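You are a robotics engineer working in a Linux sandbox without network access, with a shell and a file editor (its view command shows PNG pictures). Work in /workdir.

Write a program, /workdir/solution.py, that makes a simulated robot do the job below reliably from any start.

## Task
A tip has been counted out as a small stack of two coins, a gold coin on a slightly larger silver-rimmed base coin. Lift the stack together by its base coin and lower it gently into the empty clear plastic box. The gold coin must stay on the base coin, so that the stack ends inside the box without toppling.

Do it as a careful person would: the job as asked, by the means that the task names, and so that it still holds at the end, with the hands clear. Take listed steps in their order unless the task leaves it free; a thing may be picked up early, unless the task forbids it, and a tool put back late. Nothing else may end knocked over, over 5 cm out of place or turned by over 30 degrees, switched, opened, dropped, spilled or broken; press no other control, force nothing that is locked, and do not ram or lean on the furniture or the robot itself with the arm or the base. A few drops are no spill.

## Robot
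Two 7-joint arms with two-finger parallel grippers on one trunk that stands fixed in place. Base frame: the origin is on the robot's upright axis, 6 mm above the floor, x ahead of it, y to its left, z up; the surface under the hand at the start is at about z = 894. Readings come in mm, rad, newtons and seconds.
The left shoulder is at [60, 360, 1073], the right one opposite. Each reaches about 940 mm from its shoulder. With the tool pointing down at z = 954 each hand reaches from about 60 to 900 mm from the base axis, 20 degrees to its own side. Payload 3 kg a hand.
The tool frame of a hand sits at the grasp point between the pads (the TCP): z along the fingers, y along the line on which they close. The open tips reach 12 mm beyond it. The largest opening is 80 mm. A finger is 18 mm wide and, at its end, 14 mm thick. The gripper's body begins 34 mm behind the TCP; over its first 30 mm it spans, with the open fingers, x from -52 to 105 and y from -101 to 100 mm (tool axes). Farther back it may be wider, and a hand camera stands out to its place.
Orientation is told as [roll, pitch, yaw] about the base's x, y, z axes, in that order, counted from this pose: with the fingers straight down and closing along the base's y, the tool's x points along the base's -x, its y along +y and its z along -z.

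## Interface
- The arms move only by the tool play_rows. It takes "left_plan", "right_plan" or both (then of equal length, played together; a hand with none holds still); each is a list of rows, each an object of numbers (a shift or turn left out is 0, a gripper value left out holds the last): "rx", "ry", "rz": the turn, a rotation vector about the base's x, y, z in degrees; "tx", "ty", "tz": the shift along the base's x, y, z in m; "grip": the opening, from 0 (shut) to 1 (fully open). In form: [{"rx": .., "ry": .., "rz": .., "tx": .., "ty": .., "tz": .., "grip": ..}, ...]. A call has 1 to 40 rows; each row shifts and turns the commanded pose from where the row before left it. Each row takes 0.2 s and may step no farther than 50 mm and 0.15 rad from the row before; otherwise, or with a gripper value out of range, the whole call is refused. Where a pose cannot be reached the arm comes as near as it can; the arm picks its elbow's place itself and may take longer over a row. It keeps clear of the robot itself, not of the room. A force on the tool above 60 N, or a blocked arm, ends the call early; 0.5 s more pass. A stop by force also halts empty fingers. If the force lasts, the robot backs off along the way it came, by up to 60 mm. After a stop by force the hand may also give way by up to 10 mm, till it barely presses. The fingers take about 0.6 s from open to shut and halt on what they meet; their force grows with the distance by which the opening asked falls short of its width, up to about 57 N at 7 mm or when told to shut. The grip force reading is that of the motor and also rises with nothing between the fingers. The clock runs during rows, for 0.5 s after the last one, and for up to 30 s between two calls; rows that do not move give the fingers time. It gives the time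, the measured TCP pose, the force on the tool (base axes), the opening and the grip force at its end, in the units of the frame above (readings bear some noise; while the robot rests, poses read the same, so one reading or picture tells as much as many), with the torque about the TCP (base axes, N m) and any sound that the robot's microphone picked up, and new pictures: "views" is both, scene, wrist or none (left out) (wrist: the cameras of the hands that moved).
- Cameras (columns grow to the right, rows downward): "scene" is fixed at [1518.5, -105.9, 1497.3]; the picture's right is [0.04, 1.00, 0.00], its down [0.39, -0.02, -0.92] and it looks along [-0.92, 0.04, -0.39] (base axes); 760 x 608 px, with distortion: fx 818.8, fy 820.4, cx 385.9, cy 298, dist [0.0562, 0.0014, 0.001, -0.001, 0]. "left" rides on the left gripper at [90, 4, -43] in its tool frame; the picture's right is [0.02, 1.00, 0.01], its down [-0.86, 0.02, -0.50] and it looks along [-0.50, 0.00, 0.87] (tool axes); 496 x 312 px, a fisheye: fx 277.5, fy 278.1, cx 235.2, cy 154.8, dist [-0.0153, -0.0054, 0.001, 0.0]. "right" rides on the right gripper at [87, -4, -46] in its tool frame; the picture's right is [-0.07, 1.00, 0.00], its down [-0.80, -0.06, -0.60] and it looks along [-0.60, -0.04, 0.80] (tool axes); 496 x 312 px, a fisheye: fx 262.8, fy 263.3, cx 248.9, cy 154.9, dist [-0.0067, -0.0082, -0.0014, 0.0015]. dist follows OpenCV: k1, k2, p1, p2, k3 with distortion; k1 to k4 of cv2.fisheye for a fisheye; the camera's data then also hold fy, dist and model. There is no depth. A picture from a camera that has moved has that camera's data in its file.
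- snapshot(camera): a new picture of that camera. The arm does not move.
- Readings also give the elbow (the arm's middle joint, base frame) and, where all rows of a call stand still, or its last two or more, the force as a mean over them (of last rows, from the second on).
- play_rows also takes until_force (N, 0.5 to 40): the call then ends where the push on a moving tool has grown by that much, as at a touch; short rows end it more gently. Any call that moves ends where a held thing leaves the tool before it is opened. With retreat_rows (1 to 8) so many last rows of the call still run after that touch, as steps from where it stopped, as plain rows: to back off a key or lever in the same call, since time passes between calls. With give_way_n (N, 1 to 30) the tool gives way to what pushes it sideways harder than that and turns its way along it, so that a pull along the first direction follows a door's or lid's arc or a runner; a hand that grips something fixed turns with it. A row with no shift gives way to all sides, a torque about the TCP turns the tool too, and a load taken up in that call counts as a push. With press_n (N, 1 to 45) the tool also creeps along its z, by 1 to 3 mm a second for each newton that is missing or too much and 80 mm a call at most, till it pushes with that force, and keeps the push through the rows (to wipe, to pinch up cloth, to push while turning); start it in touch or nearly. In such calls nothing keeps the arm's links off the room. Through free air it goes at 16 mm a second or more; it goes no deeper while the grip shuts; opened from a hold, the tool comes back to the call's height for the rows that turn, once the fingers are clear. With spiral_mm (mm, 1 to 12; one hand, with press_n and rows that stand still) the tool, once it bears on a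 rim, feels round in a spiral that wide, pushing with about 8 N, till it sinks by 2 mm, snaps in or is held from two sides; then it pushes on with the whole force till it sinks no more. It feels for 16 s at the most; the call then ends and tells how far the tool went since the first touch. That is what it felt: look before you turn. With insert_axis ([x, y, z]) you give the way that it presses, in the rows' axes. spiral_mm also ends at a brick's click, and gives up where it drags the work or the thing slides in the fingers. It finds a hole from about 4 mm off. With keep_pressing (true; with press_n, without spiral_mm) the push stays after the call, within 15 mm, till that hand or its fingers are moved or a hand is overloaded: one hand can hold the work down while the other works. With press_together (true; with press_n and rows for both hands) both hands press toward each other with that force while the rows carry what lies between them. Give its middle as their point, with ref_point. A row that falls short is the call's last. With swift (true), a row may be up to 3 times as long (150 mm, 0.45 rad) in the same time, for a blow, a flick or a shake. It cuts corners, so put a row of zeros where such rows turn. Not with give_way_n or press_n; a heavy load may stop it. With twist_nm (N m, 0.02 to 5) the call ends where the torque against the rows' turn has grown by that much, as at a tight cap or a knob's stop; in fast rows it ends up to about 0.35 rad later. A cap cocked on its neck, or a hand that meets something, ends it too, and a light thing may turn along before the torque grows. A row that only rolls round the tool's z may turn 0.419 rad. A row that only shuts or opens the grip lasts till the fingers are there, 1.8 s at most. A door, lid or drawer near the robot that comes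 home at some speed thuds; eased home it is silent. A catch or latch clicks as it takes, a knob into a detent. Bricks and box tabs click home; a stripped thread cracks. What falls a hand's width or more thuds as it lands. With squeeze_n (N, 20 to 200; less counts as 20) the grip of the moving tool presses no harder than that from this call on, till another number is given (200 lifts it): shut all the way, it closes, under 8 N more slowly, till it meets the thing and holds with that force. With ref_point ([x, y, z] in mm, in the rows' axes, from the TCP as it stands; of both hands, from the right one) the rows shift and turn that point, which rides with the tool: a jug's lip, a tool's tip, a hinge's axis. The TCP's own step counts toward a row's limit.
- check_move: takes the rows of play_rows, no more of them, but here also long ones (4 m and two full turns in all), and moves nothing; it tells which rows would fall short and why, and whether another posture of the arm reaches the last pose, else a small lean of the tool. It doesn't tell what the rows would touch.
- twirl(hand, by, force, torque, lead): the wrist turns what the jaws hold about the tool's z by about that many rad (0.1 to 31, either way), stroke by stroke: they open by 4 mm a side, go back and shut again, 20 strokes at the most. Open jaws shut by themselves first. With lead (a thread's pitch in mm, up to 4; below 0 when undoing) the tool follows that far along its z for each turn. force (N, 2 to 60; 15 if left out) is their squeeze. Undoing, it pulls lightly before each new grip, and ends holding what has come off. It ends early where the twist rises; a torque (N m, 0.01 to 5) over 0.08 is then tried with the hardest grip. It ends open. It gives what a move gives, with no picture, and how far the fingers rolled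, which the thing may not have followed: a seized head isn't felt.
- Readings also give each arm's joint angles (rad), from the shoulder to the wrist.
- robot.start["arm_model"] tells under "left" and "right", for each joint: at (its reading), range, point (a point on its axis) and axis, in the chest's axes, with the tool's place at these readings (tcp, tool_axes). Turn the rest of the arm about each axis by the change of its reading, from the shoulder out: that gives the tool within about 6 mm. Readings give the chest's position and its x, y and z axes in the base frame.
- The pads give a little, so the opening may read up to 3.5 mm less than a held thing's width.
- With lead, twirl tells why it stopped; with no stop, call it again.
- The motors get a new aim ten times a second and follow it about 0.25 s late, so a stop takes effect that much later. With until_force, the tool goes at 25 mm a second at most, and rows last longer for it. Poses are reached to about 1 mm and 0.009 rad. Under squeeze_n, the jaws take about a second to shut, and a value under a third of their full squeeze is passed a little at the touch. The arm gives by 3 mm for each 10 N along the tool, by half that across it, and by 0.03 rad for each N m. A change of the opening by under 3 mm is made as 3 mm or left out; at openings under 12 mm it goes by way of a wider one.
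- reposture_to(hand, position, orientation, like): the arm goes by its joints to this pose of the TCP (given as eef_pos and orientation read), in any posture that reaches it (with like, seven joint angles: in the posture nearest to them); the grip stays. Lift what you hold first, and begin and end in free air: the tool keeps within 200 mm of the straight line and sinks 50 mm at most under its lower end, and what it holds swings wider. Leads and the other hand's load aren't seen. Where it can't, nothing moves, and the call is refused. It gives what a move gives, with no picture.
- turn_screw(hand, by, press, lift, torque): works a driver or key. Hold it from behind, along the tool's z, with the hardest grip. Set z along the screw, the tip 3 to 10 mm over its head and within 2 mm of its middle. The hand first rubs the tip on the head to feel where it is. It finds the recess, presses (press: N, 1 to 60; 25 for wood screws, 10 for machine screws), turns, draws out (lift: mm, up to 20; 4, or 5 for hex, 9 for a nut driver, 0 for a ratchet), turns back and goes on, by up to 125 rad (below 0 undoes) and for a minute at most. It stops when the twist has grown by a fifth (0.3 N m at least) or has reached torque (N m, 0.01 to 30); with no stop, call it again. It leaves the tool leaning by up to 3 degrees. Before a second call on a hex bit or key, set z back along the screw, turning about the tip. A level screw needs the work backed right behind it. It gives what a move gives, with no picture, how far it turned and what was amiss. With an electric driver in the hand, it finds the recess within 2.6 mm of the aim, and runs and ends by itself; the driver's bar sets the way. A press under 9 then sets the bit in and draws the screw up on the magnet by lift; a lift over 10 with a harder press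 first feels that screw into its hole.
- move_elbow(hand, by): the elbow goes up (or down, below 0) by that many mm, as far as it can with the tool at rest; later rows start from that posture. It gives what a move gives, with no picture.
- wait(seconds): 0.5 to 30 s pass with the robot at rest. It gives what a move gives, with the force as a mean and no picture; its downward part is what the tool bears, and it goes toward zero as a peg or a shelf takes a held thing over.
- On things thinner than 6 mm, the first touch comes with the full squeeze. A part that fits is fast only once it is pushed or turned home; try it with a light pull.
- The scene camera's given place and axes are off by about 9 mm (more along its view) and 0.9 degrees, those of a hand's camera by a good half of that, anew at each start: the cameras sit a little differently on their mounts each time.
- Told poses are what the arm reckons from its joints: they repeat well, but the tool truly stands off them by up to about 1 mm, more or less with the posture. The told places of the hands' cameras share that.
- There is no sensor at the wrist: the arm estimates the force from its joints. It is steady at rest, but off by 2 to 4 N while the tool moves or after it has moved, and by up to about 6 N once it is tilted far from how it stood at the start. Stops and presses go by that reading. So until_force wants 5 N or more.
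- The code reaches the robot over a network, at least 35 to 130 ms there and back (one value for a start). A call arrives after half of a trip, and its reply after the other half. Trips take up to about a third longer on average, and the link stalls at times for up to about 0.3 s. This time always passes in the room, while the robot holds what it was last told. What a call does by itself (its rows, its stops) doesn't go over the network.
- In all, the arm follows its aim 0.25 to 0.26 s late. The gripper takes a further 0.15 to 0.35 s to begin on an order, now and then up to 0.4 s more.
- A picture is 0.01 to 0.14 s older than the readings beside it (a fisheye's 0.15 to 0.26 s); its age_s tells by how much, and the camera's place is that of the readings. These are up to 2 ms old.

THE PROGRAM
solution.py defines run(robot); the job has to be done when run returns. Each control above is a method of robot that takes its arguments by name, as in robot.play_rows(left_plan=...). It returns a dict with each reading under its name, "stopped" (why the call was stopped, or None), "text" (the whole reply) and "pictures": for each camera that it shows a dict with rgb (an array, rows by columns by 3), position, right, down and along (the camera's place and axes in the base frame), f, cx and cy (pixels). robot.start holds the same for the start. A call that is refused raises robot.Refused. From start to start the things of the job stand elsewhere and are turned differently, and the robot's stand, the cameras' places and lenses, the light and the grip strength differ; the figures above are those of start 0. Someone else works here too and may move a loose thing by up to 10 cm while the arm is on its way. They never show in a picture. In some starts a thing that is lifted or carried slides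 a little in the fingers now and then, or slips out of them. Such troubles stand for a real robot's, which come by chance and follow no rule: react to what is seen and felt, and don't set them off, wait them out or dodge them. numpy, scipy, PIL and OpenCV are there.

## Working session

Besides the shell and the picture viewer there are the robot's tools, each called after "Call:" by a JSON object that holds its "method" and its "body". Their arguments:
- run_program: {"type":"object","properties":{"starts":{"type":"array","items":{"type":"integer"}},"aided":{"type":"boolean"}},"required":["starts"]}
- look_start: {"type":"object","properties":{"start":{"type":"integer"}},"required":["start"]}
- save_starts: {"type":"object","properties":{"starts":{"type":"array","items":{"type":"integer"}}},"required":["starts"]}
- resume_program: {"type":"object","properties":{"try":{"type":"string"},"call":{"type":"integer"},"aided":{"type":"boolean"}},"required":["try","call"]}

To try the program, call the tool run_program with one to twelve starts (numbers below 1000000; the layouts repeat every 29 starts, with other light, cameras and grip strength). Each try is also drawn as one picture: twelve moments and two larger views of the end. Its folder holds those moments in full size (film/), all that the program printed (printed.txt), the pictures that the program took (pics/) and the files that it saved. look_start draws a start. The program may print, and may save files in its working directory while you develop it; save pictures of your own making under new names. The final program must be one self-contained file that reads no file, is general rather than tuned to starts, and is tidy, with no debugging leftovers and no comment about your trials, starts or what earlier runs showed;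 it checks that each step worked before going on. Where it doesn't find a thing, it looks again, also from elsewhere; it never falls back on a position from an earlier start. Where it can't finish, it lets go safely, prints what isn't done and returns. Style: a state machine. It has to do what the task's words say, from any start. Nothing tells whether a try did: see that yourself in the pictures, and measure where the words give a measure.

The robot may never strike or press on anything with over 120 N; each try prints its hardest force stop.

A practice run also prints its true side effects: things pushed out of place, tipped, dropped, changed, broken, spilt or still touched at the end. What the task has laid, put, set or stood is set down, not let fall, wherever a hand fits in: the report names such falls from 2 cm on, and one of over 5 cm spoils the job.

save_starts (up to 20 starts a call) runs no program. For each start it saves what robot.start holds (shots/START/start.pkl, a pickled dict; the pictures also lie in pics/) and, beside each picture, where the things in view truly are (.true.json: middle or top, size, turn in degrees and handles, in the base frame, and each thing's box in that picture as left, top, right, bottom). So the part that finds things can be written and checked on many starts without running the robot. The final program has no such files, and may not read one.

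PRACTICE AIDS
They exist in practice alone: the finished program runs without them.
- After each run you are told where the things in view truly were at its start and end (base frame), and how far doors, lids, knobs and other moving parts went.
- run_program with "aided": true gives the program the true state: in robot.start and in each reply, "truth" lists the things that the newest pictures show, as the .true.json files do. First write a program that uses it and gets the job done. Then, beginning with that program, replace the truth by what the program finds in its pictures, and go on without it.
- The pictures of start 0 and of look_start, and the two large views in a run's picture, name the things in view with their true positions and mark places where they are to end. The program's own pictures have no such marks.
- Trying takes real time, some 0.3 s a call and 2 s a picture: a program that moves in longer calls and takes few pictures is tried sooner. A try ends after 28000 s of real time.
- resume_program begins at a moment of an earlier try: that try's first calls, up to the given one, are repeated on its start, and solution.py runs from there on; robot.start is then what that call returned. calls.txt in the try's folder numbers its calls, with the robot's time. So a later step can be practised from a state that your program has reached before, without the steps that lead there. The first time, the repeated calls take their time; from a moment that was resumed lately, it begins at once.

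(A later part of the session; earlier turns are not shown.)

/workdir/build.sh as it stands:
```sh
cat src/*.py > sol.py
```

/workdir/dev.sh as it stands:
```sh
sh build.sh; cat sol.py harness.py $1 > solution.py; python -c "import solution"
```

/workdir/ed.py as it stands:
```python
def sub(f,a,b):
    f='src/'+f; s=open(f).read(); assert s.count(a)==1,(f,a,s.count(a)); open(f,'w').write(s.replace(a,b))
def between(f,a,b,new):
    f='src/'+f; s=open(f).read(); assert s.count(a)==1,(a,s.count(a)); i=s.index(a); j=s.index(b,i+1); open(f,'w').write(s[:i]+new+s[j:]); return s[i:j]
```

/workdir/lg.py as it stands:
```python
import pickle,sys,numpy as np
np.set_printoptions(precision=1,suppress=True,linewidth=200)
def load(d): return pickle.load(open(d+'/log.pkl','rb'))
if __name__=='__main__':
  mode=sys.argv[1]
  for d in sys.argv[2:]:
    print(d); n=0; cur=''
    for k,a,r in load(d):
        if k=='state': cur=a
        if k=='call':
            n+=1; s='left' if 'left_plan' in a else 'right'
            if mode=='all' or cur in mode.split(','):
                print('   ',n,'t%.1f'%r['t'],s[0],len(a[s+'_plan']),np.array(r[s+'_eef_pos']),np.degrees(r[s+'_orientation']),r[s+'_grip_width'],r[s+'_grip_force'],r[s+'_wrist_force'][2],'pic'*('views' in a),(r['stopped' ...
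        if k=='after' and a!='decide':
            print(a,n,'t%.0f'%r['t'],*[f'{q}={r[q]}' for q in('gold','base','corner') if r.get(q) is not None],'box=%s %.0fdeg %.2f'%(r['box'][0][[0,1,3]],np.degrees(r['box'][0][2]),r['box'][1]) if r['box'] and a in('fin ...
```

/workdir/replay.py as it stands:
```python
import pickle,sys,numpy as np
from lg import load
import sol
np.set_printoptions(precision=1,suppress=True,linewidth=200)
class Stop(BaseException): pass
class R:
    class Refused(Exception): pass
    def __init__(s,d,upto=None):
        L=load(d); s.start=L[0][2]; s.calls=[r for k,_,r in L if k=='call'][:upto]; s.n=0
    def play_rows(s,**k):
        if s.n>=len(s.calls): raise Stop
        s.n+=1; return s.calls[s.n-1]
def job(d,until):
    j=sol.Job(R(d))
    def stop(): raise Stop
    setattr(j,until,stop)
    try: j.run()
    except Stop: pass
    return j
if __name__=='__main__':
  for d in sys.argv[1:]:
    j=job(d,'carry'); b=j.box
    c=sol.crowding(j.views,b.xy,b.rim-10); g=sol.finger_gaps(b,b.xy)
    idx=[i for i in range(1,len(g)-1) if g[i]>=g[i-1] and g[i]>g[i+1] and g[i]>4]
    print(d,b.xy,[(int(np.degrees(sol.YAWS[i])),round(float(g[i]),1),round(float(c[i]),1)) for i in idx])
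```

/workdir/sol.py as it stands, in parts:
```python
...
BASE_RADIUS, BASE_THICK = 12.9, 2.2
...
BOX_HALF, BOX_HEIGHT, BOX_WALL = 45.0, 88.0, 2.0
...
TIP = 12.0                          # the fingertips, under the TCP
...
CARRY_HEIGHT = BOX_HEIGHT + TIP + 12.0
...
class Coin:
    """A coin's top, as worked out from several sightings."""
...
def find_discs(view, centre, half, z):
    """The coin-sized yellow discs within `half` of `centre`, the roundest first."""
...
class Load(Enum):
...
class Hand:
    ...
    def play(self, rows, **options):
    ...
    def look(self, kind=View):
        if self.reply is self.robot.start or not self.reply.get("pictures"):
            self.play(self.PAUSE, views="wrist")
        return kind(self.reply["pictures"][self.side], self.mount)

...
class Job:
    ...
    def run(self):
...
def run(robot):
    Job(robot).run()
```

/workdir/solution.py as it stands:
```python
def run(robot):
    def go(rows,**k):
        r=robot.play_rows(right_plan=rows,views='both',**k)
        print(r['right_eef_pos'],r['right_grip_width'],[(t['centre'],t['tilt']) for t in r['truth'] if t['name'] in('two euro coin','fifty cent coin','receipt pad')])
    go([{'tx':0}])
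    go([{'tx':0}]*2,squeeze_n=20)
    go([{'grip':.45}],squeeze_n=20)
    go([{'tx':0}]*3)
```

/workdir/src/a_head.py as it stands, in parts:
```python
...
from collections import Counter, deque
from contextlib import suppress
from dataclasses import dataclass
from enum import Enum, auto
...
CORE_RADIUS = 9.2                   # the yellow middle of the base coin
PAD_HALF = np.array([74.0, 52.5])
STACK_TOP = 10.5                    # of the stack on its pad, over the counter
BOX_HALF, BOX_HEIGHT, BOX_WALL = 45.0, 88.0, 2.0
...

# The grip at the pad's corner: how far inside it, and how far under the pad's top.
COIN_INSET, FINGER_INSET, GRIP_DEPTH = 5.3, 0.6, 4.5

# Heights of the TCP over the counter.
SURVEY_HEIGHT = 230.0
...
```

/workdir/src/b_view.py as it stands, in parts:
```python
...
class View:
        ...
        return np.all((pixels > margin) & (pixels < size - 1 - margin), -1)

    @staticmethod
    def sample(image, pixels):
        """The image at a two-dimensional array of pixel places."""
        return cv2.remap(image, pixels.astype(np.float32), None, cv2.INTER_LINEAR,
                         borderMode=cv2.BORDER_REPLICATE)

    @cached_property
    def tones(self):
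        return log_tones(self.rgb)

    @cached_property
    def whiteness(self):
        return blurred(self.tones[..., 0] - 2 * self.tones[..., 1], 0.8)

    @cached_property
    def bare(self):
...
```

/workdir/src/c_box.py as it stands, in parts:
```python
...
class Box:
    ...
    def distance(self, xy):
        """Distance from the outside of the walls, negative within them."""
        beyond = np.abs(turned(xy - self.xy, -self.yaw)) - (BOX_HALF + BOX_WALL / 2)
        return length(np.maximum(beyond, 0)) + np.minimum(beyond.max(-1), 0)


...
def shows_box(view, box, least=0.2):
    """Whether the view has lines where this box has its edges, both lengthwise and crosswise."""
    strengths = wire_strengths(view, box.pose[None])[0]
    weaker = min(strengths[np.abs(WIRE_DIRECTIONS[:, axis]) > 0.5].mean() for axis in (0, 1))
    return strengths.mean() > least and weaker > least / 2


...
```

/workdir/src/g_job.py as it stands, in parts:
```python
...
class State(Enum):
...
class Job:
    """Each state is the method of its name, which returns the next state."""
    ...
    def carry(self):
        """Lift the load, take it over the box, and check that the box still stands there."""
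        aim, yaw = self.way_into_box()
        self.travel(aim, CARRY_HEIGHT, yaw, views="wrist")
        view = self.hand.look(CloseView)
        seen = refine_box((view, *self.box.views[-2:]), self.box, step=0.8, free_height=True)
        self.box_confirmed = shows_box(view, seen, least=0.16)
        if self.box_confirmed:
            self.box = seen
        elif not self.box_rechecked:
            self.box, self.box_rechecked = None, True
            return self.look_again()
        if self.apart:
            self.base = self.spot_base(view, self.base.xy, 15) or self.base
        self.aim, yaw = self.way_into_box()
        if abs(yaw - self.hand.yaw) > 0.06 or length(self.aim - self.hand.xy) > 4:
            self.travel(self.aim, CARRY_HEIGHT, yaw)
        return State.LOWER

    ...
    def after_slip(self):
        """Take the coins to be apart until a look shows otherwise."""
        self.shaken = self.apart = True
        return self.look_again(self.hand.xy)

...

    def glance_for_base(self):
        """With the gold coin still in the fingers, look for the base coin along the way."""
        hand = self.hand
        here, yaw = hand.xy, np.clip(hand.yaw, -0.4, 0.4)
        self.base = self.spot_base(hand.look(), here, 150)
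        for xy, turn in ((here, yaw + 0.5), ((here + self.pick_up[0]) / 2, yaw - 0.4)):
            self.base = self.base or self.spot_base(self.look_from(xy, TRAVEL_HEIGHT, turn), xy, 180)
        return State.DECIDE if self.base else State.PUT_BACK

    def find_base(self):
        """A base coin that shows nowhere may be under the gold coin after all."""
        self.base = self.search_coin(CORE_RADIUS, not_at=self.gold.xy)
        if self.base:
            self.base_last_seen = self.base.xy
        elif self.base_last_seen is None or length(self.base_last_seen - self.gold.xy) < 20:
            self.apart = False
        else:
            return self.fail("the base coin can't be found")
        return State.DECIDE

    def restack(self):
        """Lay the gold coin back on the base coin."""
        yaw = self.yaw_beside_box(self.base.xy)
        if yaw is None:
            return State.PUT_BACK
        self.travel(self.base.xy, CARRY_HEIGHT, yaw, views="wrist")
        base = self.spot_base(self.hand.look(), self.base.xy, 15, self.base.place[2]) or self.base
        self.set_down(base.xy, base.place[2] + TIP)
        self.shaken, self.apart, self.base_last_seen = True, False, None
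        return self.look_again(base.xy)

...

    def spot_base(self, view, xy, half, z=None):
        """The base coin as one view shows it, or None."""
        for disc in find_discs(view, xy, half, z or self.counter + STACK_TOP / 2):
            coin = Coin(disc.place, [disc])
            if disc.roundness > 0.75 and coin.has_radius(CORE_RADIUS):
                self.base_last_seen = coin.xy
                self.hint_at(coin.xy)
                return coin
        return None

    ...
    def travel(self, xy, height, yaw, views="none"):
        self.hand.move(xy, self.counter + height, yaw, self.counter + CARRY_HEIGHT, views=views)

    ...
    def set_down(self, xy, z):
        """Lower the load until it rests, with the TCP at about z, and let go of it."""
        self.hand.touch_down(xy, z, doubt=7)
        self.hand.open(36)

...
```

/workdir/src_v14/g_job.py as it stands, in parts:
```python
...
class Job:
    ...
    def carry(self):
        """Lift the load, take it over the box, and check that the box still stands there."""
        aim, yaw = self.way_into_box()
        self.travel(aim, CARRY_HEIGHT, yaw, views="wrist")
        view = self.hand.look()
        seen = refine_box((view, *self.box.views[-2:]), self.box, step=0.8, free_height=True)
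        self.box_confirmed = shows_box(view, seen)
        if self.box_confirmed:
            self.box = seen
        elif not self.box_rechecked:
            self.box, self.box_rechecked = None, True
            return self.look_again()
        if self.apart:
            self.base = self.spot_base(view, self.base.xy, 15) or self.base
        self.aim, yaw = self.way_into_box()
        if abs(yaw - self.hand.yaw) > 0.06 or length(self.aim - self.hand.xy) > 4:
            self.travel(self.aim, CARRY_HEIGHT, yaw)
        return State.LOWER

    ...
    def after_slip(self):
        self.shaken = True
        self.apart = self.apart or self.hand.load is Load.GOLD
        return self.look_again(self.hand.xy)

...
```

```bash
cd /workdir && cat exp_drop.py drops2.py; python drops2.py runs/017_* runs/018_* 2>&1 | tail -40; python lg.py grip,to_corner,regrip,carry,lower,release runs/020_start117 | cut -c1-120 | grep -v -e '^find' -e approach | sed -n '9,16p;40,70p'
```

```text
def run(robot):
    try: run2(robot)
    except robot.Refused: pass
def run2(robot):
    x=X(robot); a=x.a; T=x.T; out=[]
    D=x.C+[-125,35]
    for i in range(N):
        cond=CONDS[i%len(CONDS)]; deep,fall,mode=cond
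        if i and not x.restore(D,60): break
        th=np.radians(x.K['r']['yaw']+90)
        R=np.array([[np.cos(th),-np.sin(th)],[np.sin(th),np.cos(th)]])
        u=R@np.array([1,1])/2**.5; yaw=np.degrees(th)+45
        corner=lambda:np.array(x.K['r']['centre'][:2],float)+R@[-74,-52.5]
        if i and np.linalg.norm(x.G-x.C)>1.1: x.pick((x.C+x.G)/2,yaw-85); x.letgo()
        x.pick(x.C,yaw)
        if deep:
            a.go([*a.pos[:2],T+22],yaw); x.upd(a.go([*(corner()+7*u),T+22],yaw,step=25,hold=1,views='wrist'))
            if a.g('grip_width')>23.5:
                q=corner()+6.5*u+a.pos[:2]-x.C
                a.go([*q,T+18.5],yaw,hold=1)
                a.play([{'grip':.45},{'tx':0}])
                a.go([*(q-4.5*u),T+19],yaw); a.go([*(q-4.5*u),T+18-deep],yaw,step=2,hold=1,until_force=14)
                x.upd(a.play([{'grip':0},{'tx':0}],squeeze_n=20))
        a.go([*a.pos[:2],T+30],step=25)
        x.upd(a.go([*D,T+12+fall-deep],yaw,step=20,hold=2,views='wrist'))
        pre=dict(w=float(a.g('grip_width')),tilt=x.K['t']['tilt'],off=(x.G-x.C).tolist(),h=x.K['t']['centre'][2]-T,lean=[0],deep=x.K['t']['centre'][2]-1.1-a.pos[2]+12)
        c0=x.C
        x.upd(MODES[mode](a))
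        if not {'t','f'}<=x.seen and np.linalg.norm(x.G-x.C)>3 or max(x.K[k]['centre'][2] for k in 'tf')>T+15:
            x.lookup()
            if not {'t','f'}<=x.seen: x.upd(a.go([D[0]+60,D[1]+80,T+200],30,hold=1,views='both'))
        bad=max(x.K[k]['centre'][2] for k in 'tf')>T+15
        out.append((cond,pre,99. if bad else float(np.linalg.norm(x.G-x.C)),float(np.linalg.norm(x.C-c0))))
        pickle.dump(out,open('drops.pkl','wb'))
        if bad: break
Z={'tx':0}
MODES={'n':lambda a:a.play([{'grip':30/80},Z,Z],squeeze_n=20,views='wrist')}
N=48
CONDS=[(0,45,'n'),(5.5,39,'n'),(1.5,40,'n'),(2.5,41,'n'),(3.5,42,'n'),(0,39,'n')]
import pickle,sys,numpy as np,collections
D=collections.defaultdict(list); A=[]
for d in sys.argv[1:]:
    L=pickle.load(open(d+'/drops.pkl','rb')); print(d,len(L),end='; ')
    for c,pre,off,sh in L:
        if pre['w']>23.5 and np.hypot(*pre['off'])<2.5 and pre['h']>15: D[c].append('%.0f'%off); A.append((pre['lean'][-1],off,min(pre['tilt'],180-pre['tilt']),np.hypot(*pre['off'])))
    for c in D: D[c].append('|')
print()
for c,v in sorted(D.items()): print(c,' '.join(v))
A=np.array(A)
for k,name,bins in((0,'lean',[0,.1,.2,.35,2]),(2,'tilt',[0,.5,1.5,9]),(3,'preoff',[0,.5,1.2,3])):
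  for lo,hi in zip(bins,bins[1:]):
    m=(A[:,k]>=lo)&(A[:,k]<hi)
    if m.any(): print(name,lo,m.sum(),'median %.1f  >4: %.2f  >9: %.2f'%(np.median(A[m,1]),(A[m,1]>4).mean(),(A[m,1]>9).mean()))
runs/017_start14 60; runs/017_start25 1; runs/017_start43 31; runs/017_start72 20; runs/018_start14 44; runs/018_start2914 38; runs/018_start2943 5; runs/018_start43 27; runs/018_start72 17; 
(0, 0, 30, 20) 2 1 1 2 0 1 2 1 0 0 | | 8 6 9 3 | 31 11 1 | | | | | |
(0, 1, 30, 20) 0 0 0 0 0 0 1 6 0 5 | | 4 23 1 0 | 9 0 28 | | | | | |
(0, 1, 46, 200) 0 0 3 1 0 8 1 0 2 1 | | 9 1 25 1 4 | 1 1 2 | | | | | |
(0, 39, 'n') 18 1 5 3 1 6 14 | 2 0 2 1 1 | | 2 1 5 | 1 26 |
(0, 45, 'n') 1 4 1 1 3 1 1 4 | 6 1 16 1 0 2 3 | 5 | 1 23 3 6 5 | 25 5 27 |
(1, 0, 30, 20) 16 27 19 1 1 1 7 7 0 9 | 0 | 16 2 27 17 3 1 | 26 2 26 76 | | | | | |
(1, 1, 30, 20) 11 4 1 18 16 2 1 2 2 1 | | 27 1 3 4 19 | 25 31 34 33 | | | | | |
(1, 1, 46, 200) 25 13 21 33 6 1 21 1 27 15 | | 2 21 8 21 25 | 5 9 25 | | | | | |
(1.5, 40, 'n') 11 27 27 0 1 3 1 | 6 0 1 2 0 0 | 5 | 1 3 0 2 | 10 2 1 |
(2.5, 41, 'n') 25 2 1 19 0 6 19 | 1 1 8 19 | 0 | 5 5 0 0 | 25 4 5 |
(3.5, 42, 'n') 1 1 1 1 6 16 2 | 1 1 26 8 10 1 | 99 | 3 1 3 0 | 29 26 |
(5.5, 39, 'n') 1 25 2 18 11 0 9 99 | 4 1 6 1 5 22 99 | 6 | 19 42 19 6 5 | 4 28 32 |
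lean 0 220 median 3.0  >4: 0.45  >9: 0.29
lean 0.1 7 median 16.2  >4: 0.86  >9: 0.71
lean 0.2 1 median 0.0  >4: 0.00  >9: 0.00
lean 0.35 7 median 3.0  >4: 0.43  >9: 0.43
tilt 0 204 median 3.0  >4: 0.45  >9: 0.30
tilt 0.5 31 median 5.0  >4: 0.55  >9: 0.32
preoff 0 157 median 3.0  >4: 0.44  >9: 0.29
preoff 0.5 70 median 5.0  >4: 0.53  >9: 0.36
preoff 1.2 8 median 2.6  >4: 0.38  >9: 0.00
    23 t62.1 l 3 [575.2 167.1 919.7] [  0.   -0.1 -39. ] 23.7 47.0 -1.0 pic  
    24 t63.8 l 5 [575.7 167.5 919.5] [  0.   -0.1 -39. ] 36.0 0.0 -0.4   
to_corner 24 t64 gold=[650.  128.4 922.6] corner=[570.8 171.8 -39. ]  yaw -39 w 36.0
    25 t65.0 l 3 [571.  171.8 920.1] [  0.   -0.1 -39. ] 36.0 0.0 -0.8 pic  
    26 t66.3 l 4 [571.2 171.5 914.6] [ -0.1   0.6 -39. ] 36.0 0.1 -0.6   
    27 t67.9 l 3 [571.2 171.5 914.7] [ -0.1   0.6 -39. ] 23.2 47.0 -0.4   
regrip 27 t68 gold=[650.  128.4 922.6]  yaw -39 w 23.2
    28 t69.8 l 13 [ 583.2  133.5 1017.4] [  0.1  -0.2 -36.5] 0.0 36.5 -0.3 pic stopped in row 7 (left hand): the held th
    92 t216.4 l 3 [570.6 173.  913.9] [ -0.3  -0.2 -40.3] 23.8 46.5 0.5   
regrip 92 t216 gold=[600.4 164.  912.9]  yaw -40 w 23.8
    93 t219.8 l 14 [ 643.3  -56.3 1017.9] [  0.3   0.  -20.1] 23.8 46.7 0.3 pic  
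carry 93 t220 gold=[600.4 164.  912.9] box=[643.6 -55.7 905.3] 113deg 0.34 yaw -20 w 23.8
    94 t222.2 l 8 [643.7 -55.6 965.7] [ -0.1  -0.2 -20.1] 23.7 46.8 -3.3 pic  
    95 t225.5 l 15 [643.7 -55.7 954.5] [  0.1   0.  -20.1] 23.7 47.3 -0.2  stopped in row 14 (left hand): the force on t
lower 95 t226 gold=[600.4 164.  912.9]  yaw -20 w 23.7
    96 t227.1 l 5 [643.7 -55.7 954.5] [  0.    0.  -20.1] 29.9 0.0 -0.9   
release 96 t227  yaw -20 w 29.9
finish 103 t246 gold=[641.5 -76.9 907. ] base=[652.  -53.9 906. ]  yaw 23 w 29.9
give_up 104 t248 gold=[641.5 -76.9 907. ] base=[652.  -53.9 906. ]  yaw 0 w 29.9
```

```bash
cd /workdir && cp -r src src_corner && rm src/d_pad.py && cp src_v14/d_coin.py src_v14/g_job.py src/ && python - <<'E'
from ed import *
sub('a_head.py','from contextlib import suppress\n','')
sub('a_head.py','PAD_HALF = np.array([74.0, 52.5])\n','')
sub('a_head.py','''
# The grip at the pad's corner: how far inside it, and how far under the pad's top.
COIN_INSET, FINGER_INSET, GRIP_DEPTH = 5.3, 0.6, 4.5
''','')
between('b_view.py','    @cached_property\n    def whiteness','    @cached_property','')
sub('g_job.py','''        view = self.hand.look()
        seen =''','''        view = self.hand.look(CloseView)
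        seen =''')
sub('g_job.py','shows_box(view, seen)','shows_box(view, seen, least=0.16)')
sub('g_job.py','''        self.shaken = True
        self.apart = self.apart or self.hand.load is Load.GOLD
''','''        """Take the coins to be apart until a look shows otherwise."""
        self.shaken = self.apart = True
''')
E
sh dev.sh; for d in runs/013_* runs/014_* runs/020_*; do python - $d <<'E'
import sys,numpy as np
from lg import load
d=sys.argv[1]; prev=None; n=0; ev=[]
for k,a,r in load(d):
    if k=='state':
        if a=='after_slip': print(d,n,cur,last)
        if a!='decide': cur=a
    if k=='call':
        n+=1; s='left' if 'left_plan' in a else 'right'
        last=(len(a[s+'_plan']),r[s+'_eef_pos'],r[s+'_grip_width'],(r['stopped'] or '')[:90],[v for kk,v in r.items() if 'sound' in kk])
        if cur=='lower': ev.append((r[s+'_eef_pos'][2],round(r['t'],1)))
    if k=='after' and a=='carry' and r['box']: ev=[round(float(r['box'][0][3])+54,1),round(r['t'],1)]
    if k=='after' and a=='lower': print('   lower',d[-3:],*ev)
E
done
```

```text
   lower 100 960.0 104.5 (958.5, 109.8)
   lower 101 961.8 68.4 (959.8, 74.0)
   lower 102 959.5 62.0 (963.2, 66.4)
runs/013_start103 21 carry (10, [626.9, -186.5, 1016.7], 3.5, 'stopped in row 9 (right hand): the held thing left the tool; the commanded pose is now the', [])
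   lower 104 954.0 57.4 (950.8, 63.2)
runs/013_start105 18 carry (18, [651.6, -54.6, 1013.6], 22.7, '', [])
runs/013_start105 20 glance_for_base (12, [643.9, -2.6, 1035.7], 0.0, 'stopped in row 7 (right hand): the held thing left the tool; the commanded pose is now the', [])
   lower 106 947.4 54.8 (953.7, 57.2) (945.8, 60.4)
   lower 107 949.1 52.2 (955.0, 54.5) (947.9, 57.2)
   lower 108 951.5 52.2 (957.1, 54.6) (952.5, 57.0)
   lower 109 945.6 54.5 (952.1, 56.9) (944.0, 59.8)
   lower 110 952.5 61.2 (951.1, 66.1)
runs/014_start111 19 carry (10, [572.4, -69.9, 1018.7], 7.5, 'stopped in row 10 (left hand): the held thing left the tool; the commanded pose is now the', [])
   lower 112 953.9 73.9 (960.3, 76.3) (951.6, 79.4)
runs/020_start113 31 regrip (5, [558.4, 115.3, 905.4], 40.0, '', [])
   lower 113 946.9 256.1 (951.8, 258.5) (945.0, 261.7)
runs/020_start114 29 regrip (5, [611.1, 21.1, 907.8], 40.0, '', [])
   lower 114 945.7 160.8 (945.0, 165.5)
runs/020_start115 29 regrip (5, [629.9, 81.0, 921.1], 40.0, '', [])
   lower 115 960.4 152.3 (966.6, 154.7) (958.2, 158.0)
runs/020_start116 28 regrip (5, [579.8, 41.1, 909.3], 40.0, '', [])
   lower 116 950.1 240.0 (956.0, 242.4) (948.9, 245.0)
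runs/020_start117 28 carry (13, [583.2, 133.5, 1017.4], 0.0, 'stopped in row 7 (left hand): the held thing left the tool; the commanded pose is now the ', [])
   lower 117 959.3 219.8 (965.7, 222.2) (954.5, 225.5)
```

```bash
cd /workdir && python - <<'E'
from ed import *
between('g_job.py','    def glance_for_base','    def find_base','''    def glance_for_base(self):
        """Unless the base coin shows in the box below, free the hand for a search."""
        self.base = self.box and self.base_in_box(self.hand.look())
        return State.DECIDE if self.base else State.PUT_BACK

''')
sub('g_job.py','self.base = self.spot_base(view, self.base.xy, 15) or self.base','self.base = self.base_in_box(view) or self.base')
sub('g_job.py','''        self.travel(self.base.xy, CARRY_HEIGHT, yaw, views="wrist")
        base = self.spot_base(self.hand.look(), self.base.xy, 15, self.base.place[2]) or self.base
        self.set_down(base.xy, base.place[2] + TIP)
''','''        self.travel(self.base.xy, CARRY_HEIGHT, yaw, views="wrist")
        base = self.spot_base(self.hand.look(), self.base.xy, 15, self.base.place[2]) or self.base
        self.set_down(base.xy, base.place[2] + TIP)
''')
between('g_job.py','    def spot_base','            coin = Coin(disc','''    def base_in_box(self, view):
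        base = self.spot_base(view, self.box.xy, BOX_HALF, self.box.foot + BOX_WALL + BASE_THICK)
        return base if base and self.box.distance(base.xy) < 0 else None

    def spot_base(self, view, xy, half, z):
        """The base coin as one view shows it, or None."""
        for disc in find_discs(view, xy, half, z):
''')
E
cat > inj.py <<'E'
import random
def inject(job, log):
    """practice only: let go of the stack on the way, the first DROPS times"""
    Job.MAX_VISITS = 60
    r = job.robot; play = r.play_rows; left = [3]
    rnd = random.Random(int(r.start['left_eef_pos'][0] * 10))
    def pr(**k):
        st = next(n for kk, n, _ in reversed(log) if kk == 'state')
        h = job.hand
        if st == 'carry' and left[0] and h.load is Load.STACK and h.z < job.counter + 50:
            left[0] -= 1
            rows = k[h.side + '_plan']
            xy = h.xy + np.cumsum([[q.get('tx', 0) * 1000, q.get('ty', 0) * 1000] for q in rows], 0)
            last = int((job.box.distance(xy) > 25).sum())
            i = rnd.randint(1, max(last - 1, 2))
            rows[i] = dict(rows[i], grip=0.42); rows[i + 4] = dict(rows[i + 4], grip=0.0)
            rows += [{'tx': 0.}] * 3
        return play(**k)
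    r.play_rows = pr
E
sh dev.sh inj.py
cat > tl.py <<'E'
# state log with the truth beside it
import sys,numpy as np
from lg import load
np.set_printoptions(precision=0,suppress=True)
f=lambda v:' '.join('%.0f'%q for q in v)
for d in sys.argv[1:]:
    print(d); K={}; n=0; prev=None
    for k,a,r in load(d):
        if k in('call','start'):
            n+=k=='call'
            for t in r.get('truth') or []: K[t['name']]=t
        if k=='after' and a not in('decide','survey','find_box'):
            T=[K.get(q) for q in('fifty cent coin','two euro coin','note box')]
            ts=' | '.join(f(t['centre']+[t['tilt']]) if t else '-' for t in T)
            print(a,n,*['%s=%s'%(q,f(r[q])) for q in('gold','base') if r[q] is not None and a not in('approach','grip')],'y%.0f w%.1f'%(np.degrees(r['yaw']),r['w']) if a=='grip' else '',' TRUE '+ts if ts!=prev else ''); prev=ts
E
```

```text
(no output)
```

Call:
{"method": "run_program", "body": {"starts": [118,119,120,121], "aided": true}}

```text
start 118: the program crashed; ended at 8 s after 1 calls; force stops 0; side effects: none; picture: runs/022_start118/film.png
truly, at the start (base frame, mm): two euro coin middle [678.0, 116.0, 915.0], turned -83.0 degrees; note box middle [589.0, -98.0, 951.0], turned 57.0 degrees; fifty cent coin middle [678.0, 116.0, 917.0], turned -83.0 degrees; receipt pad middle [678.0, 116.0, 910.0], turned -83.0 degrees; pay out key middle [836.0, 162.0, 941.0], slid to -0.0 (shut 0.0, open 2.0); ok key middle [842.0, 110.0, 941.0], slid to -0.0 (shut 0.0, open 2.0)
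truly, at the end (base frame, mm): two euro coin middle [678.0, 116.0, 915.0], turned -83.0 degrees; note box middle [589.0, -98.0, 951.0], turned 57.0 degrees; fifty cent coin middle [678.0, 116.0, 917.0], turned -83.0 degrees; receipt pad middle [678.0, 116.0, 910.0], turned -83.0 degrees; pay out key middle [836.0, 162.0, 941.0], slid to -0.0 (shut 0.0, open 2.0); ok key middle [842.0, 110.0, 941.0], slid to -0.0 (shut 0.0, open 2.0)
truly, parts that move: pay out key slides from 0 (shut) to 2 (open) mm: -0 at the start, -0 to -0 on the way, -0 at the end; ok key slides from 0 (shut) to 2 (open) mm: -0 at the start, -0 to -0 on the way, -0 at the end
S
Traceback (most recent call last):
  File "solution.py", line 1183, in run
    try: job.run()
         ~~~~~~~^^
  File "solution.py", line 727, in run
    state = getattr(self, state.name.lower())()
  File "solution.py", line 1169, in g
    log.append(('after', n, dict(gold=job.gold and job.gold.place.copy(), base=job.base and job.base.place.copy(), box=job.box and (job.box.pose, job.box.score), counter=job.counter, corner=job.corner and np.r_[job.corner.xy, np.degrees(job.corner.inward)], side=h and h.side, mount=h and h.mount.copy(), pos=h and h.reading('eef_pos'), yaw=h and h.yaw, w=h and h.reading('grip_width'), t=h and h.reply['t'], hints=(list(job.coin_hints), list(job.box_hints)))))
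                                                                                                                                                                                              ^^^^^^^^^^
AttributeError: 'Job' object has no attribute 'corner'. Did you mean: 'counter'?

start 119: the program crashed; ended at 8 s after 1 calls; force stops 0; side effects: none; picture: runs/022_start119/film.png
truly, at the start (base frame, mm): two euro coin middle [639.0, 101.0, 901.0], turned -85.0 degrees; note box middle [541.0, -61.0, 938.0], turned 29.0 degrees; plus key middle [780.0, -196.0, 913.0], slid to -0.0 (shut 0.0, open 2.0); equals key middle [781.0, -168.0, 913.0], slid to -0.0 (shut 0.0, open 2.0); minus key middle [805.0, -198.0, 913.0], slid to -0.0 (shut 0.0, open 2.0); comma key middle [783.0, -140.0, 913.0], slid to -0.0 (shut 0.0, open 2.0); fifty cent coin middle [639.0, 101.0, 903.0], turned -85.0 degrees; three key middle [807.0, -170.0, 913.0], slid to -0.0 (shut 0.0, open 2.0); receipt pad middle [639.0, 101.0, 897.0], turned -85.0 degrees; zero key middle [784.0, -112.0, 913.0], slid to -0.0 (shut 0.0, open 2.0); two key middle [809.0, -142.0, 913.0], slid to -0.0 (shut 0.0, open 2.0); times key middle [831.0, -199.0, 913.0], slid to -0.0 (shut 0.0, open 2.0); six key middle [833.0, -171.0, 913.0], slid to -0.0 (shut 0.0, open 2.0); one key middle [810.0, -114.0, 913.0], slid to -0.0 (shut 0.0, open 2.0); ten euro banknote middle [841.0, -281.0, 898.0], its own corners [[782.0, -322.0, 898.0], [908.0, -307.0, 898.0], [900.0, -240.0, 898.0], [774.0, -255.0, 898.0]], 100% lying open; five key middle [835.0, -143.0, 913.0], slid to -0.0 (shut 0.0, open 2.0)
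truly, at the end (base frame, mm): two euro coin middle [639.0, 101.0, 901.0], turned -85.0 degrees; note box middle [541.0, -61.0, 938.0], turned 29.0 degrees; fifty cent coin middle [639.0, 101.0, 903.0], turned -85.0 degrees; receipt pad middle [639.0, 101.0, 897.0], turned -85.0 degrees; pay out key middle [798.0, 142.0, 927.0], slid to -0.0 (shut 0.0, open 2.0)
truly, parts that move: plus key slides from 0 (shut) to 2 (open) mm: -0 at the start, -0 to -0 on the way, -0 at the end; equals key slides from 0 (shut) to 2 (open) mm: -0 at the start, -0 to -0 on the way, -0 at the end; minus key slides from 0 (shut) to 2 (open) mm: -0 at the start, -0 to -0 on the way, -0 at the end; comma key slides from 0 (shut) to 2 (open) mm: -0 at the start, -0 to -0 on the way, -0 at the end; three key slides from 0 (shut) to 2 (open) mm: -0 at the start, -0 to -0 on the way, -0 at the end; zero key slides from 0 (shut) to 2 (open) mm: -0 at the start, -0 to -0 on the way, -0 at the end; two key slides from 0 (shut) to 2 (open) mm: -0 at the start, -0 to -0 on the way, -0 at the end; times key slides from 0 (shut) to 2 (open) mm: -0 at the start, -0 to -0 on the way, -0 at the end
S
Traceback (most recent call last):
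  File "solution.py", line 1183, in run
    try: job.run()
         ~~~~~~~^^
  File "solution.py", line 727, in run
    state = getattr(self, state.name.lower())()
  File "solution.py", line 1169, in g
    log.append(('after', n, dict(gold=job.gold and job.gold.place.copy(), base=job.base and job.base.place.copy(), box=job.box and (job.box.pose, job.box.score), counter=job.counter, corner=job.corner and np.r_[job.corner.xy, np.degrees(job.corner.inward)], side=h and h.side, mount=h and h.mount.copy(), pos=h and h.reading('eef_pos'), yaw=h and h.yaw, w=h and h.reading('grip_width'), t=h and h.reply['t'], hints=(list(job.coin_hints), list(job.box_hints)))))
                                                                                                                                                                                              ^^^^^^^^^^
AttributeError: 'Job' object has no attribute 'corner'. Did you mean: 'counter'?

start 120: the program crashed; ended at 9 s after 1 calls; force stops 0; side effects: none; picture: runs/022_start120/film.png
truly, at the start (base frame, mm): two euro coin middle [674.0, 13.0, 912.0], turned -95.0 degrees; note box middle [548.0, -162.0, 948.0], turned 179.0 degrees; fifty cent coin middle [674.0, 13.0, 914.0], turned -95.0 degrees; receipt pad middle [674.0, 13.0, 907.0], turned -95.0 degrees
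truly, at the end (base frame, mm): two euro coin middle [674.0, 13.0, 912.0], turned -95.0 degrees; note box middle [548.0, -162.0, 948.0], turned 179.0 degrees; mug middle [644.0, 541.0, 949.0], turned 124.0 degrees; tally sheet middle [614.0, 551.0, 908.0], its own corners [[566.0, 628.0, 908.0], [557.0, 480.0, 908.0], [661.0, 473.0, 908.0], [671.0, 621.0, 908.0]], 100% lying open
S
Traceback (most recent call last):
  File "solution.py", line 1183, in run
    try: job.run()
         ~~~~~~~^^
  File "solution.py", line 727, in run
    state = getattr(self, state.name.lower())()
  File "solution.py", line 1169, in g
    log.append(('after', n, dict(gold=job.gold and job.gold.place.copy(), base=job.base and job.base.place.copy(), box=job.box and (job.box.pose, job.box.score), counter=job.counter, corner=job.corner and np.r_[job.corner.xy, np.degrees(job.corner.inward)], side=h and h.side, mount=h and h.mount.copy(), pos=h and h.reading('eef_pos'), yaw=h and h.yaw, w=h and h.reading('grip_width'), t=h and h.reply['t'], hints=(list(job.coin_hints), list(job.box_hints)))))
                                                                                                                                                                                              ^^^^^^^^^^
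AttributeError: 'Job' object has no attribute 'corner'. Did you mean: 'counter'?

start 121: the program crashed; ended at 8 s after 1 calls; force stops 0; side effects: none; picture: runs/022_start121/film.png
truly, at the start (base frame, mm): two euro coin middle [669.0, 120.0, 911.0], turned -86.0 degrees; note box middle [662.0, -38.0, 948.0], turned 3.0 degrees; fifty cent coin middle [669.0, 120.0, 914.0], turned -86.0 degrees; receipt pad middle [669.0, 120.0, 907.0], turned -86.0 degrees
truly, at the end (base frame, mm): two euro coin middle [669.0, 120.0, 911.0], turned -86.0 degrees; note box middle [662.0, -38.0, 948.0], turned 3.0 degrees; fifty cent coin middle [669.0, 120.0, 914.0], turned -86.0 degrees; receipt pad middle [669.0, 120.0, 907.0], turned -86.0 degrees
S
Traceback (most recent call last):
  File "solution.py", line 1183, in run
    try: job.run()
         ~~~~~~~^^
  File "solution.py", line 727, in run
    state = getattr(self, state.name.lower())()
  File "solution.py", line 1169, in g
    log.append(('after', n, dict(gold=job.gold and job.gold.place.copy(), base=job.base and job.base.place.copy(), box=job.box and (job.box.pose, job.box.score), counter=job.counter, corner=job.corner and np.r_[job.corner.xy, np.degrees(job.corner.inward)], side=h and h.side, mount=h and h.mount.copy(), pos=h and h.reading('eef_pos'), yaw=h and h.yaw, w=h and h.reading('grip_width'), t=h and h.reply['t'], hints=(list(job.coin_hints), list(job.box_hints)))))
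                                                                                                                                                                                              ^^^^^^^^^^
AttributeError: 'Job' object has no attribute 'corner'. Did you mean: 'counter'?
```

```bash
cd /workdir && sed -i 's/corner=job.corner and np.r_\[job.corner.xy, np.degrees(job.corner.inward)\], //' harness.py && cat > smoke.py <<'E'
import os,sys,solution
from replay import R,Stop
r=R(sys.argv[1] if len(sys.argv)>1 else 'runs/014_start108'); os.chdir('/tmp')
try: solution.run(r)
except Stop: print('ran out of replies')
E
echo 'sh build.sh; cat sol.py harness.py $1 > solution.py; python smoke.py 2>&1 | tail -4; python -m pyflakes sol.py 2>/dev/null' > dev.sh; sh dev.sh inj.py
```

```text
Done: the coins lie stacked in the box.
SgbAGCLRgbF
```

Call:
{"method": "run_program", "body": {"starts": [118,119,120,121], "aided": true}}

```text
start 118: the program ran to its end; ended at 451 s after 184 calls; force stops 0; side effects: none; picture: runs/023_start118/film.png
truly, at the start (base frame, mm): two euro coin middle [678.0, 116.0, 915.0], turned -83.0 degrees; note box middle [589.0, -98.0, 951.0], turned 57.0 degrees; fifty cent coin middle [678.0, 116.0, 917.0], turned -83.0 degrees; receipt pad middle [678.0, 116.0, 910.0], turned -83.0 degrees; pay out key middle [836.0, 162.0, 941.0], slid to -0.0 (shut 0.0, open 2.0); ok key middle [842.0, 110.0, 941.0], slid to -0.0 (shut 0.0, open 2.0)
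truly, at the end (base frame, mm): two euro coin middle [643.0, -91.0, 912.0], turned -113.0 degrees; note box middle [642.0, -92.0, 951.0], turned 56.0 degrees; fifty cent coin middle [643.0, -92.0, 914.0], turned -112.0 degrees; zero key middle [840.0, -114.0, 927.0], slid to -0.0 (shut 0.0, open 2.0); receipt pad middle [678.0, 110.0, 910.0], turned -83.0 degrees; comma key middle [844.0, -141.0, 927.0], slid to -0.0 (shut 0.0, open 2.0); equals key middle [847.0, -169.0, 927.0], slid to -0.0 (shut 0.0, open 2.0); player card middle [878.0, -8.0, 955.0], turned -84.0 degrees; one key middle [866.0, -111.0, 927.0], slid to -0.0 (shut 0.0, open 2.0); two key middle [869.0, -138.0, 927.0], slid to -0.0 (shut 0.0, open 2.0); plus key middle [850.0, -197.0, 927.0], slid to -0.0 (shut 0.0, open 2.0); three key middle [873.0, -166.0, 927.0], slid to -0.0 (shut 0.0, open 2.0); four key middle [892.0, -107.0, 927.0], slid to -0.0 (shut 0.0, open 2.0); minus key middle [876.0, -194.0, 927.0], slid to -0.0 (shut 0.0, open 2.0); five key middle [895.0, -135.0, 927.0], slid to -0.0 (shut 0.0, open 2.0); player card middle [914.0, -4.0, 955.0], turned -84.0 degrees
truly, parts that move: pay out key slides from 0 (shut) to 2 (open) mm: -0 at the start, -0 to -0 on the way, -0 at the end; ok key slides from 0 (shut) to 2 (open) mm: -0 at the start, -0 to -0 on the way, -0 at the end; plus five key slides from 0 (shut) to 2 (open) mm: -0 at the start, -0 to -0 on the way, -0 at the end; plus ten key slides from 0 (shut) to 2 (open) mm: -0 at the start, -0 to -0 on the way, -0 at the end; zero key slides from 0 (shut) to 2 (open) mm: -0 at the start, -0 to -0 on the way, -0 at the end; one key slides from 0 (shut) to 2 (open) mm: -0 at the start, -0 to -0 on the way, -0 at the end;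 comma key slides from 0 (shut) to 2 (open) mm: -0 at the start, -0 to -0 on the way, -0 at the end; equals key slides from 0 (shut) to 2 (open) mm: -0 at the start, -0 to -0 on the way, -0 at the end
Done: the coins lie stacked in the box.
SgbAGC[after_slip]gebAGgbAGC[after_slip]gebAGgbAGC[after_slip]geb[make_room]gbAGgbAGCLRgb[return_box]gbF

start 119: the program ran to its end; ended at 388 s after 163 calls; force stops 0; side effects: none; picture: runs/023_start119/film.png
truly, at the start (base frame, mm): two euro coin middle [639.0, 101.0, 901.0], turned -85.0 degrees; note box middle [541.0, -61.0, 938.0], turned 29.0 degrees; plus key middle [780.0, -196.0, 913.0], slid to -0.0 (shut 0.0, open 2.0); equals key middle [781.0, -168.0, 913.0], slid to -0.0 (shut 0.0, open 2.0); minus key middle [805.0, -198.0, 913.0], slid to -0.0 (shut 0.0, open 2.0); comma key middle [783.0, -140.0, 913.0], slid to -0.0 (shut 0.0, open 2.0); fifty cent coin middle [639.0, 101.0, 903.0], turned -85.0 degrees; three key middle [807.0, -170.0, 913.0], slid to -0.0 (shut 0.0, open 2.0); receipt pad middle [639.0, 101.0, 897.0], turned -85.0 degrees; zero key middle [784.0, -112.0, 913.0], slid to -0.0 (shut 0.0, open 2.0); two key middle [809.0, -142.0, 913.0], slid to -0.0 (shut 0.0, open 2.0); times key middle [831.0, -199.0, 913.0], slid to -0.0 (shut 0.0, open 2.0); six key middle [833.0, -171.0, 913.0], slid to -0.0 (shut 0.0, open 2.0); one key middle [810.0, -114.0, 913.0], slid to -0.0 (shut 0.0, open 2.0); ten euro banknote middle [841.0, -281.0, 898.0], its own corners [[782.0, -322.0, 898.0], [908.0, -307.0, 898.0], [900.0, -240.0, 898.0], [774.0, -255.0, 898.0]], 100% lying open; five key middle [835.0, -143.0, 913.0], slid to -0.0 (shut 0.0, open 2.0)
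truly, at the end (base frame, mm): two euro coin middle [542.0, -61.0, 898.0], turned -116.0 degrees; note box middle [541.0, -61.0, 938.0], turned 29.0 degrees; fifty cent coin middle [544.0, -61.0, 900.0], turned -117.0 degrees; receipt pad middle [639.0, 97.0, 897.0], turned -84.0 degrees; zero key middle [784.0, -112.0, 913.0], slid to -0.0 (shut 0.0, open 2.0); comma key middle [783.0, -140.0, 913.0], slid to -0.0 (shut 0.0, open 2.0); player card middle [820.0, -11.0, 941.0], turned -85.0 degrees; equals key middle [781.0, -168.0, 913.0], slid to -0.0 (shut 0.0, open 2.0); plus key middle [780.0, -196.0, 913.0], slid to -0.0 (shut 0.0, open 2.0); one key middle [810.0, -114.0, 913.0], slid to -0.0 (shut 0.0, open 2.0); two key middle [809.0, -142.0, 913.0], slid to -0.0 (shut 0.0, open 2.0); three key middle [807.0, -170.0, 913.0], slid to -0.0 (shut 0.0, open 2.0); ok key middle [803.0, 90.0, 927.0], slid to -0.0 (shut 0.0, open 2.0); minus key middle [805.0, -198.0, 913.0], slid to -0.0 (shut 0.0, open 2.0); four key middle [836.0, -115.0, 913.0], slid to -0.0 (shut 0.0, open 2.0); player card middle [856.0, -8.0, 941.0], turned -85.0 degrees
truly, parts that move: plus key slides from 0 (shut) to 2 (open) mm: -0 at the start, -0 to -0 on the way, -0 at the end; equals key slides from 0 (shut) to 2 (open) mm: -0 at the start, -0 to -0 on the way, -0 at the end; minus key slides from 0 (shut) to 2 (open) mm: -0 at the start, -0 to -0 on the way, -0 at the end; comma key slides from 0 (shut) to 2 (open) mm: -0 at the start, -0 to -0 on the way, -0 at the end; three key slides from 0 (shut) to 2 (open) mm: -0 at the start, -0 to -0 on the way, -0 at the end; zero key slides from 0 (shut) to 2 (open) mm: -0 at the start, -0 to -0 on the way, -0 at the end; two key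 slides from 0 (shut) to 2 (open) mm: -0 at the start, -0 to -0 on the way, -0 at the end; times key slides from 0 (shut) to 2 (open) mm: -0 at the start, -0 to -0 on the way, -0 at the end
Done: the coins lie stacked in the box.
SgbAGC[after_slip]gebAGgbAGC[after_slip]gebAGgbAGC[after_slip]gebAGgbAGCL[after_slip][glance_for_base]CLRgbF

start 120: the program ran to its end; ended at 220 s after 83 calls; force stops 0; side effects: tub coin was pushed out of place; tub coin was dropped, not set down; picture: runs/023_start120/film.png
truly, at the start (base frame, mm): two euro coin middle [674.0, 13.0, 912.0], turned -95.0 degrees; note box middle [548.0, -162.0, 948.0], turned 179.0 degrees; fifty cent coin middle [674.0, 13.0, 914.0], turned -95.0 degrees; receipt pad middle [674.0, 13.0, 907.0], turned -95.0 degrees
truly, at the end (base frame, mm): two euro coin middle [593.0, -163.0, 906.0], turned -115.0 degrees; note box middle [569.0, -250.0, 948.0], turned 179.0 degrees; fifty cent coin middle [551.0, -191.0, 906.0], turned 4.0 degrees; player card middle [807.0, -141.0, 952.0], turned -95.0 degrees; zero key middle [792.0, -232.0, 924.0], slid to -0.0 (shut 0.0, open 2.0); comma key middle [790.0, -260.0, 924.0], slid to -0.0 (shut 0.0, open 2.0); receipt pad middle [674.0, 8.0, 907.0], turned -94.0 degrees; equals key middle [787.0, -288.0, 924.0], slid to -0.0 (shut 0.0, open 2.0); plus key middle [784.0, -315.0, 924.0], slid to -0.0 (shut 0.0, open 2.0); one key middle [818.0, -234.0, 924.0], slid to -0.0 (shut 0.0, open 2.0); two key middle [815.0, -262.0, 924.0], slid to -0.0 (shut 0.0, open 2.0); player card middle [843.0, -144.0, 952.0], turned -95.0 degrees; three key middle [813.0, -290.0, 924.0], slid to -0.0 (shut 0.0, open 2.0); minus key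 middle [810.0, -318.0, 924.0], slid to -0.0 (shut 0.0, open 2.0); four key middle [844.0, -237.0, 924.0], slid to -0.0 (shut 0.0, open 2.0); five key middle [841.0, -264.0, 924.0], slid to -0.0 (shut 0.0, open 2.0)
truly, parts that move: pay out key slides from 0 (shut) to 2 (open) mm: -0 at the start, -0 to -0 on the way, -0 at the end; ok key slides from 0 (shut) to 2 (open) mm: -0 at the start, -0 to -0 on the way, -0 at the end; plus five key slides from 0 (shut) to 2 (open) mm: -0 at the start, -0 to -0 on the way, -0 at the end; plus ten key slides from 0 (shut) to 2 (open) mm: -0 at the start, -0 to -0 on the way, -0 at the end; zero key slides from 0 (shut) to 2 (open) mm: -0 at the start, -0 to -0 on the way, -0 at the end; one key slides from 0 (shut) to 2 (open) mm: -0 at the start, -0 to -0 on the way, -0 at the end; comma key slides from 0 (shut) to 2 (open) mm: -0 at the start, -0 to -0 on the way, -0 at the end; equals key slides from 0 (shut) to 2 (open) mm: -0 at the start, -0 to -0 on the way, -0 at the end
Not done: the coins are not seen stacked in the box; the gold coin can't be found.
SgbAGC[after_slip]gebAGgbAGC[after_slip]g[give_up]

start 121: the program ran to its end; ended at 306 s after 126 calls; force stops 0; side effects: none; picture: runs/023_start121/film.png
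truly, at the start (base frame, mm): two euro coin middle [669.0, 120.0, 911.0], turned -86.0 degrees; note box middle [662.0, -38.0, 948.0], turned 3.0 degrees; fifty cent coin middle [669.0, 120.0, 914.0], turned -86.0 degrees; receipt pad middle [669.0, 120.0, 907.0], turned -86.0 degrees
truly, at the end (base frame, mm): two euro coin middle [666.0, 7.0, 993.0], turned -82.0 degrees; note box middle [662.0, -38.0, 948.0], turned 3.0 degrees; fifty cent coin middle [666.0, 7.0, 996.0], turned -82.0 degrees; plus key middle [782.0, -183.0, 924.0], slid to -0.0 (shut 0.0, open 2.0); equals key middle [780.0, -155.0, 924.0], slid to -0.0 (shut 0.0, open 2.0); comma key middle [778.0, -127.0, 924.0], slid to -0.0 (shut 0.0, open 2.0); zero key middle [776.0, -99.0, 924.0], slid to -0.0 (shut 0.0, open 2.0); minus key middle [808.0, -181.0, 924.0], slid to -0.0 (shut 0.0, open 2.0); three key middle [806.0, -153.0, 924.0], slid to -0.0 (shut 0.0, open 2.0); two key middle [804.0, -125.0, 924.0], slid to -0.0 (shut 0.0, open 2.0); one key middle [802.0, -97.0, 924.0], slid to -0.0 (shut 0.0, open 2.0); times key middle [834.0, -179.0, 924.0], slid to -0.0 (shut 0.0, open 2.0); six key middle [832.0, -151.0, 924.0], slid to -0.0 (shut 0.0, open 2.0); five key middle [830.0, -123.0, 924.0], slid to -0.0 (shut 0.0, open 2.0); four key middle [828.0, -96.0, 924.0], slid to -0.0 (shut 0.0, open 2.0); calculator middle [841.0, -137.0, 913.0], turned -86.0 degrees
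truly, parts that move: pay out key slides from 0 (shut) to 2 (open) mm: -0 at the start, -0 to -0 on the way, -0 at the end; ok key slides from 0 (shut) to 2 (open) mm: -0 at the start, -0 to -0 on the way, -0 at the end; plus five key slides from 0 (shut) to 2 (open) mm: -0 at the start, -0 to -0 on the way, -0 at the end; plus ten key slides from 0 (shut) to 2 (open) mm: -0 at the start, -0 to -0 on the way, -0 at the end; zero key slides from 0 (shut) to 2 (open) mm: -0 at the start, -0 to -0 on the way, -0 at the end; one key slides from 0 (shut) to 2 (open) mm: -0 at the start, -0 to -0 on the way, -0 at the end; four key slides from 0 (shut) to 2 (open) mm: -0 at the start, -0 to -0 on the way, -0 at the end; comma key slides from 0 (shut) to 2 (open) mm: -0 at the start, -0 to -0 on the way, -0 at the end
Not done: the coins are not seen stacked in the box; the gold coin can't be found.
SgbAGC[after_slip]gebAgbAGgbAgbAgbAgbAGC[after_slip]g[give_up]
```

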